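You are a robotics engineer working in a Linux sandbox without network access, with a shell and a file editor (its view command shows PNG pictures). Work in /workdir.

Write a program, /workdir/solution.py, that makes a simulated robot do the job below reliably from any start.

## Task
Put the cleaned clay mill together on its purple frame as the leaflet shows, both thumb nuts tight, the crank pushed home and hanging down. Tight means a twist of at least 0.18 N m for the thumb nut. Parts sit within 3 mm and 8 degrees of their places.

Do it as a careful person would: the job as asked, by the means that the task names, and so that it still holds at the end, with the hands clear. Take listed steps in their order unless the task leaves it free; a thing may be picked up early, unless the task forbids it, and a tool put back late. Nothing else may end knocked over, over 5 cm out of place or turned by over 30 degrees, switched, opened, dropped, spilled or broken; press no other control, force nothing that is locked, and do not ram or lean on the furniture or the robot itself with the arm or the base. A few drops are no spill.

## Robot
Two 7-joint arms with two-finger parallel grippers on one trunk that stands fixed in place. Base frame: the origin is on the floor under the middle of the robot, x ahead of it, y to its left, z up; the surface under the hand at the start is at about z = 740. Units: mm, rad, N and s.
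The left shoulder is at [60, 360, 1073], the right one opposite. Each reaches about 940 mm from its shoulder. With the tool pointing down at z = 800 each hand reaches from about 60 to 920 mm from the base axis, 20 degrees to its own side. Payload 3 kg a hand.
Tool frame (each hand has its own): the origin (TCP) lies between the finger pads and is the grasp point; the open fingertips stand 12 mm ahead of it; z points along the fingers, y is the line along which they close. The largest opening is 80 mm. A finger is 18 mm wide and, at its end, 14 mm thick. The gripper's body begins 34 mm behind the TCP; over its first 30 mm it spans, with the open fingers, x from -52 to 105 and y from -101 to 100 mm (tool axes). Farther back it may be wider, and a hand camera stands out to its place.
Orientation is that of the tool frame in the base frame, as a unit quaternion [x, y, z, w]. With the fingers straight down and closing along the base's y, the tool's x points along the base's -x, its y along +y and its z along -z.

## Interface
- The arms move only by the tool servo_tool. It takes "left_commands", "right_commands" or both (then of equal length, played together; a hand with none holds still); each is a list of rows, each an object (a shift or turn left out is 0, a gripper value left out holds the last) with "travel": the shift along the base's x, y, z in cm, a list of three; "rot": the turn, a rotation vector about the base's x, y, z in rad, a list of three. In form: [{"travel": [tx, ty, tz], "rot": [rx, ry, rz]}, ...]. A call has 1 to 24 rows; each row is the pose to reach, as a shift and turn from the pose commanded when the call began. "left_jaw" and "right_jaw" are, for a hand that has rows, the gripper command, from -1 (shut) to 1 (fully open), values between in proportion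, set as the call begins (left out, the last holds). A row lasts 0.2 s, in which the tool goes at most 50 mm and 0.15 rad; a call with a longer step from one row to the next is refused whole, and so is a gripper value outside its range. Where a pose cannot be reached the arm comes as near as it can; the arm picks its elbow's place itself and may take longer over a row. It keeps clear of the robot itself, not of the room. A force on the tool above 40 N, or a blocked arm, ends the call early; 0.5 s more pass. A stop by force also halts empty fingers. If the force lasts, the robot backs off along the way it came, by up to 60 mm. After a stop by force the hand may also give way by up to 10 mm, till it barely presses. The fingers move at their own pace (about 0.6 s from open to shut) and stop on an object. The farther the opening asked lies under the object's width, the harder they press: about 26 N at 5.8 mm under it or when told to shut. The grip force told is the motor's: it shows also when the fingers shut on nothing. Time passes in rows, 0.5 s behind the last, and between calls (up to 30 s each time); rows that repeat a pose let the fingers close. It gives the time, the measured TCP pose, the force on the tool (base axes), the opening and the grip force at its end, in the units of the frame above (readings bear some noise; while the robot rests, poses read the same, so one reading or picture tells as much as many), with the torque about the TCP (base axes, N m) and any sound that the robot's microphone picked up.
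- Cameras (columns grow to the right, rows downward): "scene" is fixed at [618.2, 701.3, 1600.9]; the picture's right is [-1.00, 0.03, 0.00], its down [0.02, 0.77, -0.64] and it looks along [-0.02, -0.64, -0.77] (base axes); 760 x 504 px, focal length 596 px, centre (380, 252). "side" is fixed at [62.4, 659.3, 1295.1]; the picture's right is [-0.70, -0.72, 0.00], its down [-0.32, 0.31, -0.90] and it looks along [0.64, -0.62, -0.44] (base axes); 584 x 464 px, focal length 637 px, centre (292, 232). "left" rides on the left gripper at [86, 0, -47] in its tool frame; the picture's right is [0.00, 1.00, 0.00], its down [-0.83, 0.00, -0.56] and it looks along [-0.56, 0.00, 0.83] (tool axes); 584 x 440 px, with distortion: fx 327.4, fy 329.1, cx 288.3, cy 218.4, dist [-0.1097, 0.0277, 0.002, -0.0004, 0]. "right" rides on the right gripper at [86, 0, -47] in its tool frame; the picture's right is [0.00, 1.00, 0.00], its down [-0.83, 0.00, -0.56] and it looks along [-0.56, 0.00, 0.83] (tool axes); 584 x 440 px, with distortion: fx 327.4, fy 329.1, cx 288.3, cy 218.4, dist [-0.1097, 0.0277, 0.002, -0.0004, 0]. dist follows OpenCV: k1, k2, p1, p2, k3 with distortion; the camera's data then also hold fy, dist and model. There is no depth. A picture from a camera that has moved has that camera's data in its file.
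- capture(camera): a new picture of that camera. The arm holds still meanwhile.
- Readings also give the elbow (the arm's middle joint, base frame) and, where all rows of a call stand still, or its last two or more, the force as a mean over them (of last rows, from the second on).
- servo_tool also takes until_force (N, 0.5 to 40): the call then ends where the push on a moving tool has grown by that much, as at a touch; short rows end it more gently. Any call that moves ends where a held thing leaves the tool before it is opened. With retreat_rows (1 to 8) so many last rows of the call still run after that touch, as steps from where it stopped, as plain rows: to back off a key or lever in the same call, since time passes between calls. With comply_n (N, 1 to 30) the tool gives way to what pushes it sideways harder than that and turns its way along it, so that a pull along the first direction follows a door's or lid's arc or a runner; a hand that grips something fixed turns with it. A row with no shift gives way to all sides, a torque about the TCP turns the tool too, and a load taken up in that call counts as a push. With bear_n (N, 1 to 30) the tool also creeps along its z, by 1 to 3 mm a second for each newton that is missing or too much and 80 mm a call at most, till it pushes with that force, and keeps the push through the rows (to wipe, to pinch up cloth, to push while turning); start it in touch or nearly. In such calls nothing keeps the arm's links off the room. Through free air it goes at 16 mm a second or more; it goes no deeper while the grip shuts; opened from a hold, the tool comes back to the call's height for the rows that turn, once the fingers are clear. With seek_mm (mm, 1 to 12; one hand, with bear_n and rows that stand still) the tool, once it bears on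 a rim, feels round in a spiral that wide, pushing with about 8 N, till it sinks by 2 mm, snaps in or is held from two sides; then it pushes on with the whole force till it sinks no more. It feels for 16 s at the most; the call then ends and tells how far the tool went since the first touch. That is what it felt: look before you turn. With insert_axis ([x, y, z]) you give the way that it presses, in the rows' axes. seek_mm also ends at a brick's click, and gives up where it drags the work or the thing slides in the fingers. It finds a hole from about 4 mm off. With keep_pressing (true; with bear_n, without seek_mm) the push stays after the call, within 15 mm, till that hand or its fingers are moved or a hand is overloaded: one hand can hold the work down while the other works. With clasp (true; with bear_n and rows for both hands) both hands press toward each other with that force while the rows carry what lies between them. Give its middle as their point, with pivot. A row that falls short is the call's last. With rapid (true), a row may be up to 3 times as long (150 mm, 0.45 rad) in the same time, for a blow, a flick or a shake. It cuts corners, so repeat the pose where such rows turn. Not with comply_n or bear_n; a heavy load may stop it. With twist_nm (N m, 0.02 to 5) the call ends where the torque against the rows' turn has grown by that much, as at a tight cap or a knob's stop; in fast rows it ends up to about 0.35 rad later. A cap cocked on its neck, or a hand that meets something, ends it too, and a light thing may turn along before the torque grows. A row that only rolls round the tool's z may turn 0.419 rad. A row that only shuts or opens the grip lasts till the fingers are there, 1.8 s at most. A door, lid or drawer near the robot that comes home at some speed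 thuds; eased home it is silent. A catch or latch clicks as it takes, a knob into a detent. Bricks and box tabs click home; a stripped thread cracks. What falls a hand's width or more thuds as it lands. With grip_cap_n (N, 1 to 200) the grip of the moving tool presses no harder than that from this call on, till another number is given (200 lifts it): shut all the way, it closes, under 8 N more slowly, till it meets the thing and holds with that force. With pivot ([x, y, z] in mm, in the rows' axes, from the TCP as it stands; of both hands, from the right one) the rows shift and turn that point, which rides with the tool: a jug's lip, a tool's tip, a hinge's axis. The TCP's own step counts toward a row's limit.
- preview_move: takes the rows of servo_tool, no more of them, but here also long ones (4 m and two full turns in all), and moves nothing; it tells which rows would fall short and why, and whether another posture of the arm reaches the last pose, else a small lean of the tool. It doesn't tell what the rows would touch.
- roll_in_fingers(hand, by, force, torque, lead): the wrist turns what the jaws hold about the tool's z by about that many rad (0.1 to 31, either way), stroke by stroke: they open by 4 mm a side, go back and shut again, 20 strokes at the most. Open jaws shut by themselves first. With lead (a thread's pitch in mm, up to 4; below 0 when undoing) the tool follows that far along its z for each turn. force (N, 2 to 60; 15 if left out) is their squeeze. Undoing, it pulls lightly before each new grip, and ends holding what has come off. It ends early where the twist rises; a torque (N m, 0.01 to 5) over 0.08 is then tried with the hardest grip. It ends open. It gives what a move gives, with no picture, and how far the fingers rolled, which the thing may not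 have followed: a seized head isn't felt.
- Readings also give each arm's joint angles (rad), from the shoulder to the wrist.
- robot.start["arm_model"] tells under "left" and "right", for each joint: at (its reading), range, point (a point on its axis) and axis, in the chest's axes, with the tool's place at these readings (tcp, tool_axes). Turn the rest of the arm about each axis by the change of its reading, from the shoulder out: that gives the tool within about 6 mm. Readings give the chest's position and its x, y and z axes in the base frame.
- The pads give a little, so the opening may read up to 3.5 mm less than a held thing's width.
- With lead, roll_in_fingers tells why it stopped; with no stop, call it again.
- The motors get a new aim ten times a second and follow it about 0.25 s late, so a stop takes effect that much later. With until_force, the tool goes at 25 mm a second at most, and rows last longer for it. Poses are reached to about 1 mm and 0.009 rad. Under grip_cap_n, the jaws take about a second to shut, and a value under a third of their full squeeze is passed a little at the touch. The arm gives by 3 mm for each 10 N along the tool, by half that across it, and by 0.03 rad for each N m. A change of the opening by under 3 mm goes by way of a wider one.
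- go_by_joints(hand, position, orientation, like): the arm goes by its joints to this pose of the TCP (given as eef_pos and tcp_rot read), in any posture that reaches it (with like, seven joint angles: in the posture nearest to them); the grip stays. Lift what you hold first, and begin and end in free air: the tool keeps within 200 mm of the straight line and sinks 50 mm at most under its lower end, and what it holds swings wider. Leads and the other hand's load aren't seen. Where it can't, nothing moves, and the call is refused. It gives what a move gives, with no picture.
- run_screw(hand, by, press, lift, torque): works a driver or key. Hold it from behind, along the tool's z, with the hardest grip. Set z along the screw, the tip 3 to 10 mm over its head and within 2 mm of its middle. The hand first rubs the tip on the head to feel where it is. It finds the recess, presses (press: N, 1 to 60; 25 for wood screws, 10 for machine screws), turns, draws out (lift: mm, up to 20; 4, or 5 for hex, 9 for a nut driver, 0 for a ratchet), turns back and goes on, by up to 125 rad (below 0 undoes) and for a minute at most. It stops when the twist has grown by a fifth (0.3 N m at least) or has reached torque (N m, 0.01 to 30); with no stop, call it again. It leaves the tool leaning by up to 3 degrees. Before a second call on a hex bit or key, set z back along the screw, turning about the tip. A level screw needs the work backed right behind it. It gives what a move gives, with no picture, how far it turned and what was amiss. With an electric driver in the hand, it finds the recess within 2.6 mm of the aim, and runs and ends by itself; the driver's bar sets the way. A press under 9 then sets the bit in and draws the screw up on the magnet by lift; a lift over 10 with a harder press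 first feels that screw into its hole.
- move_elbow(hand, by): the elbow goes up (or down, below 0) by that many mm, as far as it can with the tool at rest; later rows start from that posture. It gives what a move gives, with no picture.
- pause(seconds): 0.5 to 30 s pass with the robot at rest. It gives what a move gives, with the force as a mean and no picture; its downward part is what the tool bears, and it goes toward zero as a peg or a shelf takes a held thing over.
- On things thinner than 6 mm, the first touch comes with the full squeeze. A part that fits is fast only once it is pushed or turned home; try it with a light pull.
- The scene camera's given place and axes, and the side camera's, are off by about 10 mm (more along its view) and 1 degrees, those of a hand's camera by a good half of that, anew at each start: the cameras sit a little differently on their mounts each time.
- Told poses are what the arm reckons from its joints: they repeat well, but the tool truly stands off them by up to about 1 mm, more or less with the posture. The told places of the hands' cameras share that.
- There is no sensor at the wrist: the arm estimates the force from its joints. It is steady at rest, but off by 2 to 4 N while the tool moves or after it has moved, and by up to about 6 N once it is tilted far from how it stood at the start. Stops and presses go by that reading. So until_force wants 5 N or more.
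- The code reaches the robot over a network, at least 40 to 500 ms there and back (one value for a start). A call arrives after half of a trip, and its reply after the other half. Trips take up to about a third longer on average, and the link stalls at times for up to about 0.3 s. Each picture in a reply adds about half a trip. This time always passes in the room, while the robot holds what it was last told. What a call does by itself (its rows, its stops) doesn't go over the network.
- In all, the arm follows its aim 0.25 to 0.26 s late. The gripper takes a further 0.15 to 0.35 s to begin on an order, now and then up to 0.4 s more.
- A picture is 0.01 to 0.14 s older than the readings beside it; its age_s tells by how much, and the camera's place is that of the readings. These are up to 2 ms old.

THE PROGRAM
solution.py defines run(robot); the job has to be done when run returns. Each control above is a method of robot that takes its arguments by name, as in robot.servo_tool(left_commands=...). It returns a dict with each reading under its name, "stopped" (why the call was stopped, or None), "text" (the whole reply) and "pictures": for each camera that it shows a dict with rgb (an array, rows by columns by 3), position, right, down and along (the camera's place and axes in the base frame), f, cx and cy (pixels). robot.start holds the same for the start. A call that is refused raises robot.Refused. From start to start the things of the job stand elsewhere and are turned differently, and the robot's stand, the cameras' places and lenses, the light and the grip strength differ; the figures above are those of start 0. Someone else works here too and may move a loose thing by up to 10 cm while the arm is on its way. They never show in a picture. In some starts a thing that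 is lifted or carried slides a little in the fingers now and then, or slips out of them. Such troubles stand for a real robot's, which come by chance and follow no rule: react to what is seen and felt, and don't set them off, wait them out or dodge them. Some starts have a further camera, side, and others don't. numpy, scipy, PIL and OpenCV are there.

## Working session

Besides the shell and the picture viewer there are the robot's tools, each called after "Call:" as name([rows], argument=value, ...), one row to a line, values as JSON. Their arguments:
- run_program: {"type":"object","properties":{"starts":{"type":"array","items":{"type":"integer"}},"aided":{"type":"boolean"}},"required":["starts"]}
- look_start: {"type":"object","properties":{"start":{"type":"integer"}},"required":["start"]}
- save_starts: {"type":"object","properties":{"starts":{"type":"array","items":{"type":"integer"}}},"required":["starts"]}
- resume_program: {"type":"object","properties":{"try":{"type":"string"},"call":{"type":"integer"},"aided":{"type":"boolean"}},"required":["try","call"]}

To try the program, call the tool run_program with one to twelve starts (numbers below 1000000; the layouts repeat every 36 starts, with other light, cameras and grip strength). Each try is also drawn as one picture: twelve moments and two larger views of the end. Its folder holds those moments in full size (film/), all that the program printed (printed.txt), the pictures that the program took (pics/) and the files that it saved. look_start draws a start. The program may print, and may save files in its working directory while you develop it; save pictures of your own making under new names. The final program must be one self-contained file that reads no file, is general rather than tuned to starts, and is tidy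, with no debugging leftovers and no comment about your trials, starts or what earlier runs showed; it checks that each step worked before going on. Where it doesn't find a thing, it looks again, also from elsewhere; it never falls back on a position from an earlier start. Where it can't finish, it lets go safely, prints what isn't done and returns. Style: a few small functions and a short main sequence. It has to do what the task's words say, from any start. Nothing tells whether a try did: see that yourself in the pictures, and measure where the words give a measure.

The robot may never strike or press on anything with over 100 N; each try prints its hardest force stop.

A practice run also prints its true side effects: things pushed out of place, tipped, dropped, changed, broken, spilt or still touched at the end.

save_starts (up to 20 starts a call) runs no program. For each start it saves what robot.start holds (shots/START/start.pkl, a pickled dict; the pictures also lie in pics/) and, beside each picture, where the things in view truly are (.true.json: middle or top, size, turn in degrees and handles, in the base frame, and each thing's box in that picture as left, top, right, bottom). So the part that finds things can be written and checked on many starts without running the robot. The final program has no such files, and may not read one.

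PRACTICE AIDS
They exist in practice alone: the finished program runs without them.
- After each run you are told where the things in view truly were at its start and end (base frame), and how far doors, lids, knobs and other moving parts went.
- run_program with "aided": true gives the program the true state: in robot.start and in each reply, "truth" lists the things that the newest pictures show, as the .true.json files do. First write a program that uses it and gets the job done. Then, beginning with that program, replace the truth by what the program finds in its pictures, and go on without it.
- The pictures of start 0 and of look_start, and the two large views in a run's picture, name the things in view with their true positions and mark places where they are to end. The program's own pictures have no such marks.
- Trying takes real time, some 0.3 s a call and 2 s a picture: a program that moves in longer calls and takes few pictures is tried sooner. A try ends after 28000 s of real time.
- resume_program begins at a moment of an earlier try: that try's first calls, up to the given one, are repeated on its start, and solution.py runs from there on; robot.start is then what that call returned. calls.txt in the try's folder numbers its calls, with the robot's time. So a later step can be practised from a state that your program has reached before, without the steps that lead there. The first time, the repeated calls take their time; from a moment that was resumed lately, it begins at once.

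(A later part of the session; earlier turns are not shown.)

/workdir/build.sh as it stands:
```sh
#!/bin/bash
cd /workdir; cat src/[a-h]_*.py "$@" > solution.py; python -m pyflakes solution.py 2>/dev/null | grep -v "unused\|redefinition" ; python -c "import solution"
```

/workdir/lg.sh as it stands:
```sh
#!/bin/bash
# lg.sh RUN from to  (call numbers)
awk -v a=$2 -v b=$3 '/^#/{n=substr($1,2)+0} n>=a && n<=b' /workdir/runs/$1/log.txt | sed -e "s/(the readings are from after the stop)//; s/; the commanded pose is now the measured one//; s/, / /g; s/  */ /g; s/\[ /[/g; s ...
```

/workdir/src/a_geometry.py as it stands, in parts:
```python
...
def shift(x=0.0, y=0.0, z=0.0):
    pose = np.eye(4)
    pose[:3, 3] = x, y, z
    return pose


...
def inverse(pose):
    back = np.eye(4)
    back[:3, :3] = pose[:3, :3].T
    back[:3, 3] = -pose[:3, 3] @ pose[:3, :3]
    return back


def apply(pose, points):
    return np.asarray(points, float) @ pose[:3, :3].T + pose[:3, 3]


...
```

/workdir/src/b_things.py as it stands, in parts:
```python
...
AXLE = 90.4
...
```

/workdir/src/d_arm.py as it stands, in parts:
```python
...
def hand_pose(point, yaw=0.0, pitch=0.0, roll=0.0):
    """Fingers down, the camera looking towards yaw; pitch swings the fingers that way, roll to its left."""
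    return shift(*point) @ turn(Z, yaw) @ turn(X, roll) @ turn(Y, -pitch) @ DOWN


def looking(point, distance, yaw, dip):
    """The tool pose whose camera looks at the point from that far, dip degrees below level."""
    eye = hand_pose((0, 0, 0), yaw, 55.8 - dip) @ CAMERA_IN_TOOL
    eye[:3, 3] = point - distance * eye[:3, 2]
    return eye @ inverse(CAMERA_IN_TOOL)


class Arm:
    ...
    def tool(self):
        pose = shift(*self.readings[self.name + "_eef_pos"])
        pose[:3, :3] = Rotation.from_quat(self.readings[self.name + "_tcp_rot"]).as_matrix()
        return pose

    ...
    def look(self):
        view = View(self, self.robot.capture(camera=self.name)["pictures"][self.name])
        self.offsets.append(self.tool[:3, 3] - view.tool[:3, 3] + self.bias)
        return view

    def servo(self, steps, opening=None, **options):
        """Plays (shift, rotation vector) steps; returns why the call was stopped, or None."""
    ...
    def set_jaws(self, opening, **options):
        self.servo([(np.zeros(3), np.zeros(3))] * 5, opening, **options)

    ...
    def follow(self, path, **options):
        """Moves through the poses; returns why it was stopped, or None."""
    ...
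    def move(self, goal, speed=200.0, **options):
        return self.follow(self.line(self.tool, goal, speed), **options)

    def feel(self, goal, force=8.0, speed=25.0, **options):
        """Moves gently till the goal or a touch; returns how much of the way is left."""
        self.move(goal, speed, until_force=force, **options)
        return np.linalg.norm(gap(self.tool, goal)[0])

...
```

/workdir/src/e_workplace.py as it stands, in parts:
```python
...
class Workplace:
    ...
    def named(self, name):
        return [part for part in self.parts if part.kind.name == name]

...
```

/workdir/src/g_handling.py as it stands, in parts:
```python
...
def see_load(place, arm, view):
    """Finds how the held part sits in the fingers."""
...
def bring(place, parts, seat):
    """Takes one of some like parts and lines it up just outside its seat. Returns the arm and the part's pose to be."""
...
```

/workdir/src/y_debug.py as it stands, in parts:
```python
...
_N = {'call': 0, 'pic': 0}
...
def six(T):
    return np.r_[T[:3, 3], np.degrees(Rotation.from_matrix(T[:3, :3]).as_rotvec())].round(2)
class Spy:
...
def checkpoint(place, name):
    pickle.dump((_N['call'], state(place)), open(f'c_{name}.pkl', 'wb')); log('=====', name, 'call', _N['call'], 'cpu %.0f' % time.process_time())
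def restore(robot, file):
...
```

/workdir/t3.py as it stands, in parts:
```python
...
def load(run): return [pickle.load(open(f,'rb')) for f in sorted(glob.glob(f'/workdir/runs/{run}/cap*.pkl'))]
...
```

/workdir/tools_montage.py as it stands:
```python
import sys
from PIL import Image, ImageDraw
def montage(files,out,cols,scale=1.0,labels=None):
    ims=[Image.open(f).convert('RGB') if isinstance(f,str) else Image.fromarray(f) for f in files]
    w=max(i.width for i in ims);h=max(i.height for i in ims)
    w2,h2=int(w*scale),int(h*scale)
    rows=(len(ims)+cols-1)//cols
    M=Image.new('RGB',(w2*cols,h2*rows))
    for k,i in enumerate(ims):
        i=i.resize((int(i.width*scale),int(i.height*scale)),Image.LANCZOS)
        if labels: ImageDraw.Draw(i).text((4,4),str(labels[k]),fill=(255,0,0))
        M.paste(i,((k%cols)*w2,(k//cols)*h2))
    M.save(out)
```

```bash
cd /workdir && cp src/z_try.py src/z_try012.py && cat > src/z_try.py <<'E'


def run(robot):
    robot = Spy(robot)
    place = restore(robot, '/workdir/runs/012_start0/c_8nut.pkl')
    arm = place.arms[0]
    arm.servo([(np.array([30. * k, 0, 15. * k]), np.zeros(3)) for k in range(1, 22)]); print(arm.readings['stopped'], arm.tool[:3, 3], [l for l in arm.readings['text'].split('\n') if not l.startswith(('left_', 'right_', 'chest'))])
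    arm.servo([(np.array([-30. * k, 0, -15. * k]), np.zeros(3)) for k in range(1, 11)]); print(arm.readings['stopped'], arm.tool[:3, 3])
    arm, seat = bring(place, place.named('crank'), shift(-13.5, -99.3, AXLE))
    print(arm.name, six(inverse(arm.frame) @ arm.tool))
    checkpoint(place, 'crankup')
    other = place.arms[arm is place.arms[0]]
    print(other.move(looking(apply(other.frame, (-13, -110, 90)), 330, -10, 25))); other.set_jaws(80); other.look()
    for k in range(10):
        left = arm.feel(shift(0, 3, 0) @ arm.tool, 8, 10)
        print(k, left.round(1), arm.force, arm.readings.get('heard'))
        if k % 3 == 0: see_load(place, arm, arm.look()); other.look()
E
./build.sh src/y_debug.py src/z_try.py
```

```text
(no output)
```

Call:
resume_program(try="012_start0", call=243, aided=true)

```text
start 0: the program ran to its end; ended at 822 s after 40 calls; force stops 0; side effects: cs crank is still touched; picture: runs/013_start0/film.png
truly, at the start (base frame, mm): steel roller middle [652.0, 289.0, 763.0], turned -170.0 degrees; scraper plate middle [551.0, 271.0, 771.0], turned -80.0 degrees; bearing cover middle [930.0, -205.0, 745.0], turned -131.0 degrees; steel roller middle [708.0, 298.0, 763.0], turned 10.0 degrees; scraper plate middle [595.0, 278.0, 771.0], turned -80.0 degrees; bearing cover middle [508.0, 57.0, 745.0], turned 123.0 degrees; catch tray middle [825.0, -174.0, 749.0], turned -88.0 degrees; crank handle middle [583.0, -164.0, 749.0], turned -87.0 degrees; thumb nut middle [698.0, -183.0, 748.0], turned -123.0 degrees; thumb nut middle [667.0, -237.0, 748.0], turned 81.0 degrees; drying rest middle [630.0, 285.0, 750.0], turned -80.0 degrees; black daisy bead middle [625.0, -417.0, 759.0], turned 127.0 degrees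; pink round bead middle [685.0, -394.0, 756.0], turned -159.0 degrees; pen blank middle [795.0, -405.0, 822.0], turned -90.0 degrees; yellow drum bead middle [685.0, -440.0, 757.0], turned 164.0 degrees; silver end cap middle [625.0, -463.0, 756.0], turned 90.0 degrees
truly, at the end (base frame, mm): steel roller middle [719.0, 1.0, 831.0], turned 180.0 degrees; scraper plate middle [663.0, 0.0, 823.0], turned -90.0 degrees; bearing cover middle [706.0, -87.0, 851.0], turned -90.0 degrees; steel roller middle [692.0, 0.0, 831.0], turned -180.0 degrees; scraper plate middle [747.0, 0.0, 823.0], turned -90.0 degrees; bearing cover middle [706.0, 88.0, 851.0], turned 90.0 degrees; catch tray middle [705.0, 4.0, 755.0], turned -90.0 degrees; crank handle middle [662.0, -113.0, 831.0], turned -91.0 degrees; thumb nut middle [705.0, -88.0, 864.0], turned 118.0 degrees; thumb nut middle [705.0, 88.0, 864.0], turned 80.0 degrees; pink round bead middle [685.0, -394.0, 756.0], turned -159.0 degrees; black daisy bead middle [625.0, -417.0, 759.0], turned 127.0 degrees; pen blank middle [795.0, -405.0, 822.0], turned -90.0 degrees; bead board middle [655.0, -440.0, 748.0], turned -90.0 degrees; yellow drum bead middle [685.0, -440.0, 757.0], turned 164.0 degrees; silver end cap middle [625.0, -463.0, 756.0], turned 90.0 degrees
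None [ 758.5  469.2 1228.4] ['time_s: 778.2', 'left hand out of reach, approached as far as the arm can: row 13 (row 13: the arm is stretched; short by 34.0 mm and 0.0 rad)', "left joints allow a turn about the tool's z of: [2.618, -2.967]"]
None [ 458.4  469.7 1078.5]
right [ -74.1  -169.35   97.12 -116.    116.34   20.87]
None
0 0.5 [-0.8 -1.1 -0.5] None
1 0.5 [-0.6 -1.8 -1. ] None
2 0.5 [-0.8 -1.1 -1.8] None
3 0.5 [-0.1  0.2 -0.5] None
4 0.7 [-0.5  0.1 -0.2] None
5 0.6 [-0.4 -0.7 -0.9] None
6 0.4 [-0.3 -0.7  0.1] None
7 0.8 [-1.4 -0.9 -1. ] None
8 0.7 [-1.1 -0.9 -0.7] None
9 1.1 [-2.2 -4.7 -1.1] None
```

```bash
cd /workdir && ./lg.sh 013_start0 246 300 150 | uniq | grep -v FRAME | awk '!(/CRANK/ && seen[$1]++)'; python show.py 013_start0 247-254 263 265 266 276 280-283 c=3 s=.9
```

```text
#246 t783 l 5r [-58.4 0.3 -28.5] -> [400.2 469.5 1050.6] F [3.4 -0.6 0.8] o 79.9 0.1 
#247 t788 r 17r [-105.3 -117.9 -197.7] {jaw: -0.3} -> [555.2 -213.3 807.8] F [0.1 -1.4 -0.2] o 28.3 0.1 
 v248 CRANK sup 0.77 moved [0.07 0.59 -0.02] [-0. 0. 0.64] at [611.62 -148.17 748.71]
#249 t789 r 2r [0.2 3.9 -9.4] -> [555.2 -208.9 799.1] F [-1.1 -0.9 -0.6] o 28.3 0.0 
#250 t792 r 11r [-0.8 14.8 -42.9] {uf: 8.0} -> [554.8 -194.5 755.6] F [-0.8 -0.7 0.1] o 28.3 0.0 
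#251 t794 r 5r [0. 0. 0.] {jaw: -1.0} -> [553.8 -194.4 755.4] F [-0.6 -0.8 0.5] o 16.9 26.1 
#252 t796 r 5r [0. 0. 30.] -> [554.0 -194.2 785.6] F [-0.2 -1.7 -1.4] o 16.9 26.4 
 v253 TRUE crank in tool [12.9 30.1 -5.5] -87.0 90 [770.0 788.0]
 v253 CRANK sup 0.74 moved [-0.5 0.89 0.25] [-0.95 -0.1 0.24] at [610.54 -147.06 778.21]
#254 t798 r 6r [78. 17.2 51.4] -> [632.0 -177.1 837.1] F [-0.9 -1.0 -0.6] o 16.9 25.6 
 v255 TRUE crank in tool [13.1 30. -5.7] -90.0 90 [821.0 841.0]
 v255 CRANK sup 0.75 moved [-0.4 1.23 0.3] [-0.74 0.06 0.14] at [691.71 -133.28 830.77]
#256 t799 r 3r [-0.4 7.9 -0.6] -> [632.2 -169.6 837.1] F [-0.6 -0.4 -1.2] o 16.9 25.7 
 v257 TRUE crank in tool [12.6 29.2 -5.5] -90.0 90 [821.0 841.0]
 v257 CRANK sup 0.74 moved [-0.43 1.29 0.28] [-0.79 0.03 0.21] at [692.15 -125.85 830.52]
#258 t800 r 2r [-0.8 0.5 -0.2] -> [631.5 -168.4 836.2] F [-0.5 -0.7 -0.8] o 16.9 25.5 
 v259 TRUE crank in tool [13.5 29.7 -5.8] -91.0 90 [820.0 840.0]
 v259 CRANK sup 0.73 moved [-0.34 1.33 0.32] [-0.63 0.09 0.1] at [691.68 -125.53 829.65]
#260 t802 r 2r [0. -0.6 0.4] -> [631.2 -168.9 836.3] F [-0.6 -0.4 -1.1] o 16.9 26.2 
 v261 TRUE crank in tool [13.1 30.2 -5.8] -90.0 90 [821.0 839.0]
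 v261 CRANK sup 0.74 moved [-0.43 1.4 0.28] [-0.65 0.11 0.16] at [690.85 -125.42 829.38]
#262 t803 r 2r [0.3 -0. 0.3] -> [631.1 -169.1 837.2] F [-0.9 -1.0 -0.6] o 16.9 25.9 
===== crankup call 262 cpu 2
#263 t806 l 15r [92.6 -544.9 -77.6] -> [493.1 -75.3 972.3] F [2.7 1.4 0.6] o 79.9 0.0 
#264 t808 l 5r [0. 0. 0.] {jaw: 1.0} -> [493.1 -75.2 972.3] F [2.4 1.3 0.9] o 79.9 0.1 
#266 t809 r 3r [0. 3. 0.] {uf: 8} -> [631.6 -166.1 836.9] F [-0.8 -1.1 -0.5] o 16.9 25.6 
 v267 TRUE crank in tool [13.2 29.6 -5.2] -90.0 90 [821.0 840.0]
 v267 CRANK sup 0.71 moved [-0.4 1.38 0.28] [-0.69 0.09 0.14] at [691. -122.44 829.79]
#269 t811 r 3r [0. 3. 0.] {uf: 8} -> [631.7 -163.5 836.7] F [-0.6 -1.8 -1.0] o 16.9 25.9 
#270 t812 r 3r [0. 3. 0.] {uf: 8} -> [631.6 -160.6 837.2] F [-0.8 -1.1 -1.8] o 16.9 25.7 
#271 t813 r 3r [0. 3. 0.] {uf: 8} -> [631.6 -157.3 836.8] F [-0.1 0.2 -0.5] o 16.9 25.9 
 v272 TRUE crank in tool [12.9 29.6 -5.2] -90.0 90 [821.0 840.0]
 v272 CRANK sup 0.74 moved [-0.38 1.48 0.36] [-0.54 0.1 0.14] at [691.49 -113.62 830.14]
#274 t815 r 3r [0. 3. 0.] {uf: 8} -> [631.7 -153.6 836.8] F [-0.5 0.1 -0.2] o 16.9 26.6 
#275 t816 r 3r [0. 3. 0.] {uf: 8} -> [631.6 -151.2 836.7] F [-0.4 -0.7 -0.9] o 16.9 26.0 
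#276 t817 r 3r [0. 3. 0.] {uf: 8} -> [631.5 -148.6 836.8] F [-0.3 -0.7 0.1] o 16.9 26.2 
 v277 TRUE crank in tool [12.7 29.5 -5.1] -90.0 90 [821.0 840.0]
 v277 CRANK sup 0.75 moved [-0.48 1.48 0.39] [-0.59 0.06 0.24] at [691.21 -104.83 829.74]
#279 t819 r 3r [0. 3. 0.] {uf: 8} -> [631.6 -144.8 836.7] F [-1.4 -0.9 -1.0] o 16.9 26.0 
#280 t820 r 3r [0. 3. 0.] {uf: 8} -> [631.5 -142.5 836.9] F [-1.1 -0.9 -0.7] o 16.9 26.2 
#281 t821 r 3r [0. 3. 0.] {uf: 8} -> [631.5 -140.6 837.1] F [-2.2 -4.7 -1.1] o 16.9 26.0 
 v282 TRUE crank in tool [13.2 29.6 -6.2] -91.0 90 [821.0 840.0]
 v282 CRANK sup 0.78 moved [-0.56 1.29 0.43] [-0.71 -0.05 0.37] at [691.47 -97.25 830.08]
```

View /workdir/tmp/a.png

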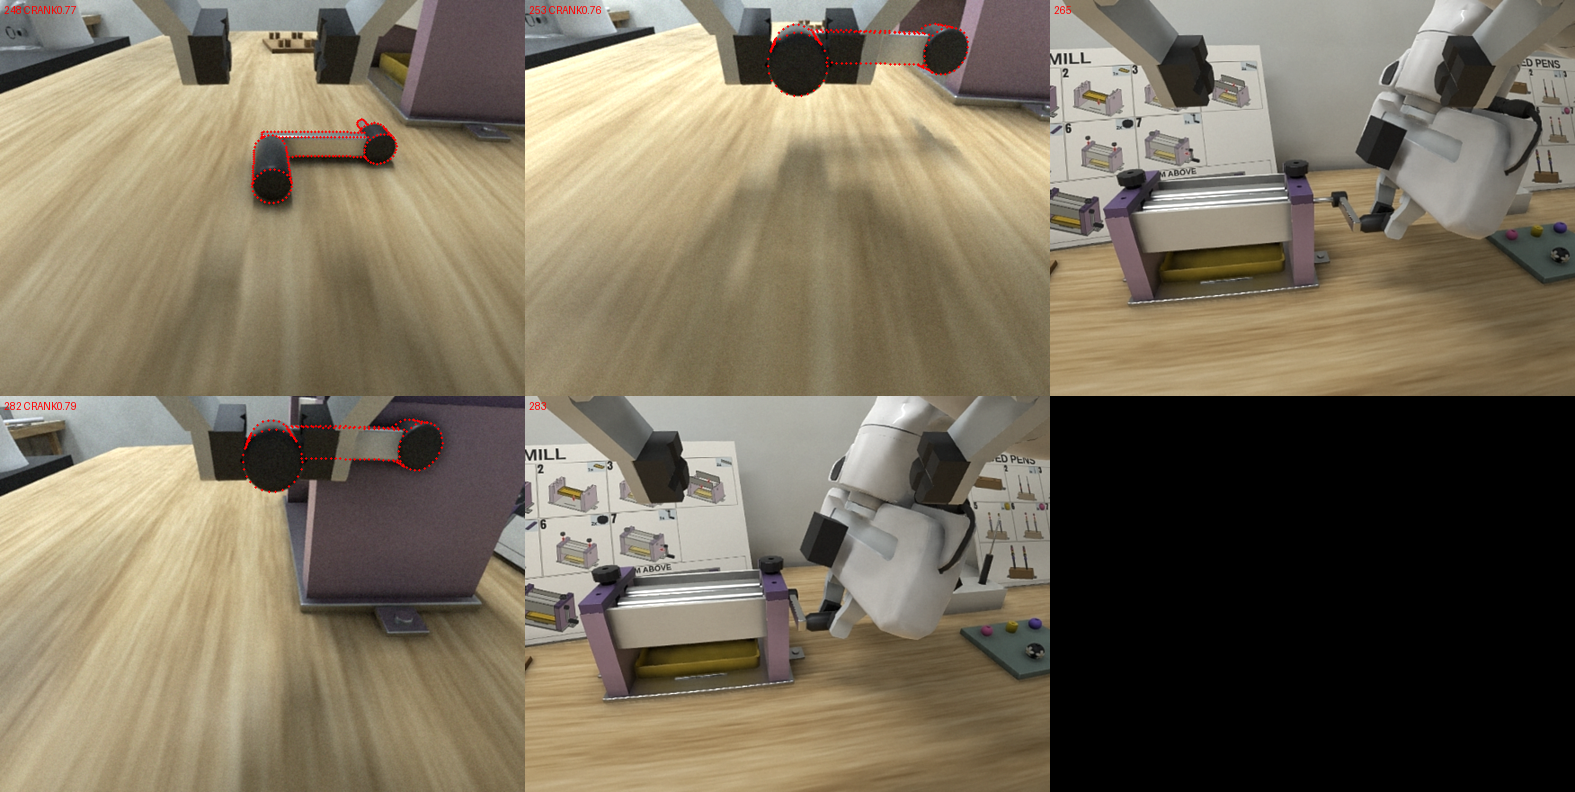

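```bash
cd /workdir && cat > src/z_try.py <<'E'


def run(robot):
    robot = Spy(robot)
    place = restore(robot, '/workdir/runs/013_start0/c_crankup.pkl'); _N['call'] = 283
    other, arm = place.arms
    def say(tag):
        other.look(); t = _N['truth']; t = t['things'] if isinstance(t, dict) else t
        print(_N['call'], tag, arm.tool[:3, 3], arm.force, arm.opening, arm.readings.get('heard'), [(x['centre'], x['yaw'], x['tilt']) for x in t if 'crank' in x['name']])
    other.move(looking(apply(other.frame, (-13, -112, 80)), 300, 3, 22)); say('side')
    arm.set_jaws(0, grip_cap_n=5); say('soft')
    start = shift(0, -1, 0) @ arm.tool
    print(arm.follow([shift(60 - 60 * np.cos(a), 0, -60 * np.sin(a)) @ start for a in np.radians(np.linspace(0, 60, 16))], until_force=12)); say('swung')
    arm.set_jaws(30, grip_cap_n=200); say('open')
    arm.move(shift(0, -40, 0) @ arm.tool, 40); say('away'); say('away'); robot.pause(seconds=3); say('later')
    arm.part = None
    hub = apply(arm.frame, (-13.5, -99 - 15.7, AXLE))
    push = hand_pose(hub, 90, 50) @ shift(9, 0, -12)
    arm.move(shift(0, -30, 40) @ arm.tool, opening=0)
    print(arm.move(shift(0, -20, 0) @ push, 80)); say('before')
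    arm.feel(shift(0, -2, 0) @ push)
    for k in range(7):
        arm.feel(shift(0, 1.2, 0) @ arm.tool, 20); say('push')
    arm.move(shift(0, -30, 0) @ push, 40); say('back')
    other.move(looking(apply(other.frame, (-13, -108, 75)), 170, 3, 22)); say('side')
E
./build.sh src/y_debug.py src/z_try.py
```

```text
(no output)
```

Call:
resume_program(try="013_start0", call=283, aided=true)

```text
start 0: the program ran to its end; ended at 852 s after 35 calls; force stops 0; side effects: none; picture: runs/014_start0/film.png
truly, at the start (base frame, mm): steel roller middle [652.0, 289.0, 763.0], turned -170.0 degrees; scraper plate middle [551.0, 271.0, 771.0], turned -80.0 degrees; bearing cover middle [930.0, -205.0, 745.0], turned -131.0 degrees; steel roller middle [708.0, 298.0, 763.0], turned 10.0 degrees; scraper plate middle [595.0, 278.0, 771.0], turned -80.0 degrees; bearing cover middle [508.0, 57.0, 745.0], turned 123.0 degrees; catch tray middle [825.0, -174.0, 749.0], turned -88.0 degrees; crank handle middle [583.0, -164.0, 749.0], turned -87.0 degrees; thumb nut middle [698.0, -183.0, 748.0], turned -123.0 degrees; thumb nut middle [667.0, -237.0, 748.0], turned 81.0 degrees; drying rest middle [630.0, 285.0, 750.0], turned -80.0 degrees; black daisy bead middle [625.0, -417.0, 759.0], turned 127.0 degrees; pink round bead middle [685.0, -394.0, 756.0], turned -159.0 degrees; pen blank middle [795.0, -405.0, 822.0], turned -90.0 degrees; yellow drum bead middle [685.0, -440.0, 757.0], turned 164.0 degrees; silver end cap middle [625.0, -463.0, 756.0], turned 90.0 degrees
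truly, at the end (base frame, mm): steel roller middle [719.0, 1.0, 831.0], turned 180.0 degrees; scraper plate middle [663.0, 0.0, 823.0], turned -90.0 degrees; bearing cover middle [706.0, -87.0, 851.0], turned -90.0 degrees; steel roller middle [692.0, 0.0, 831.0], turned -180.0 degrees; scraper plate middle [747.0, 0.0, 823.0], turned -90.0 degrees; bearing cover middle [706.0, 88.0, 851.0], turned 90.0 degrees; catch tray middle [705.0, 4.0, 755.0], turned -90.0 degrees; crank handle middle [691.0, -112.0, 800.0], turned -90.0 degrees; thumb nut middle [705.0, -88.0, 864.0], turned 118.0 degrees; thumb nut middle [705.0, 88.0, 864.0], turned 80.0 degrees; pink round bead middle [685.0, -394.0, 756.0], turned -159.0 degrees; pen blank middle [795.0, -405.0, 822.0], turned -90.0 degrees; black daisy bead middle [625.0, -417.0, 759.0], turned 127.0 degrees; yellow drum bead middle [685.0, -440.0, 757.0], turned 164.0 degrees; bead board middle [655.0, -440.0, 748.0], turned -90.0 degrees; pen blank rack middle [795.0, -440.0, 760.0], turned -90.0 degrees
285 side [ 631.7 -140.7  837.2] [-2.2 -4.5 -1.4] 16.9 None [([662.0, -113.0, 831.0], -91.0, 90)]
287 soft [ 631.1 -139.7  836.7] [-2.4 -4.6 -0.1] 17.8 None [([662.0, -112.0, 831.0], -91.0, 89)]
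None
289 swung [ 661.9 -140.6  785.5] [-1.3 -1.  -1.1] 17.5 None [([677.0, -113.0, 805.0], -90.0, 30)]
291 open [ 661.8 -140.6  785.6] [-1.  -0.3  0.6] 29.5 None [([680.0, -112.0, 802.0], -93.0, 21)]
293 away [ 661.4 -180.1  785. ] [-1.1 -0.2 -0.7] 29.5 None [([691.0, -115.0, 800.0], -91.0, 2)]
294 away [ 661.4 -180.1  785. ] [-1.1 -0.2 -0.7] 29.5 None [([691.0, -115.0, 800.0], -91.0, 2)]
296 later [ 661.4 -180.1  785. ] [-1.1 -0.2 -0.7] 29.5 None [([691.0, -115.0, 800.0], -91.0, 2)]
None
299 before [ 692.6 -149.6  831.8] [-1.4 -2.3 -0.7] 0.0 None [([691.0, -115.0, 800.0], -91.0, 2)]
302 push [ 691.3 -130.3  831.2] [-0.4 -3.3 -1.8] 0.0 None [([691.0, -112.0, 800.0], -90.0, 2)]
304 push [ 691.3 -129.9  831.4] [-0.4 -4.1 -1. ] 0.0 None [([691.0, -112.0, 800.0], -90.0, 2)]
306 push [ 691.5 -129.9  831.3] [-1.  -6.4  0.9] 0.0 None [([692.0, -112.0, 800.0], -89.0, 2)]
308 push [ 691.4 -129.6  831.7] [-2.4 -8.5  1.1] 0.0 None [([692.0, -112.0, 800.0], -89.0, 1)]
310 push [ 691.3 -129.5  831.8] [-1.5 -9.4  0.9] 0.0 None [([692.0, -113.0, 800.0], -90.0, 1)]
312 push [ 691.4 -129.5  831.7] [ -2.7 -12.7   1.4] 0.0 None [([692.0, -113.0, 800.0], -90.0, 1)]
314 push [ 691.4 -129.4  831.8] [ -3.8 -14.3   1.3] 0.0 None [([692.0, -113.0, 800.0], -90.0, 1)]
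316 back [ 691.2 -153.1  830.4] [-1.7 -2.  -1.7] 0.0 None [([691.0, -112.0, 800.0], -90.0, 2)]
318 side [ 691.3 -153.   830.4] [-1.7 -1.7 -1.9] 0.0 None [([691.0, -112.0, 800.0], -90.0, 2)]
```

```bash
cd /workdir && python show.py 014_start0 285 289 293 314 316 318 c=3 s=1; python - <<'E'
import cv2,pickle,numpy as np
a=cv2.imread('tmp/a.png'); im=pickle.load(open('runs/014_start0/v318.pkl','rb'))['picture']['rgb'][::-1,::-1,::-1]
b=cv2.resize(im[130:290,200:400],None,fx=4,fy=4,interpolation=cv2.INTER_CUBIC)
c=cv2.resize(im[60:220,0:238],None,fx=4,fy=4,interpolation=cv2.INTER_CUBIC)
cv2.imwrite('tmp/a.png',np.vstack([a,np.hstack([b,c])[:,:a.shape[1]]]))
E
```

```text
(no output)
```

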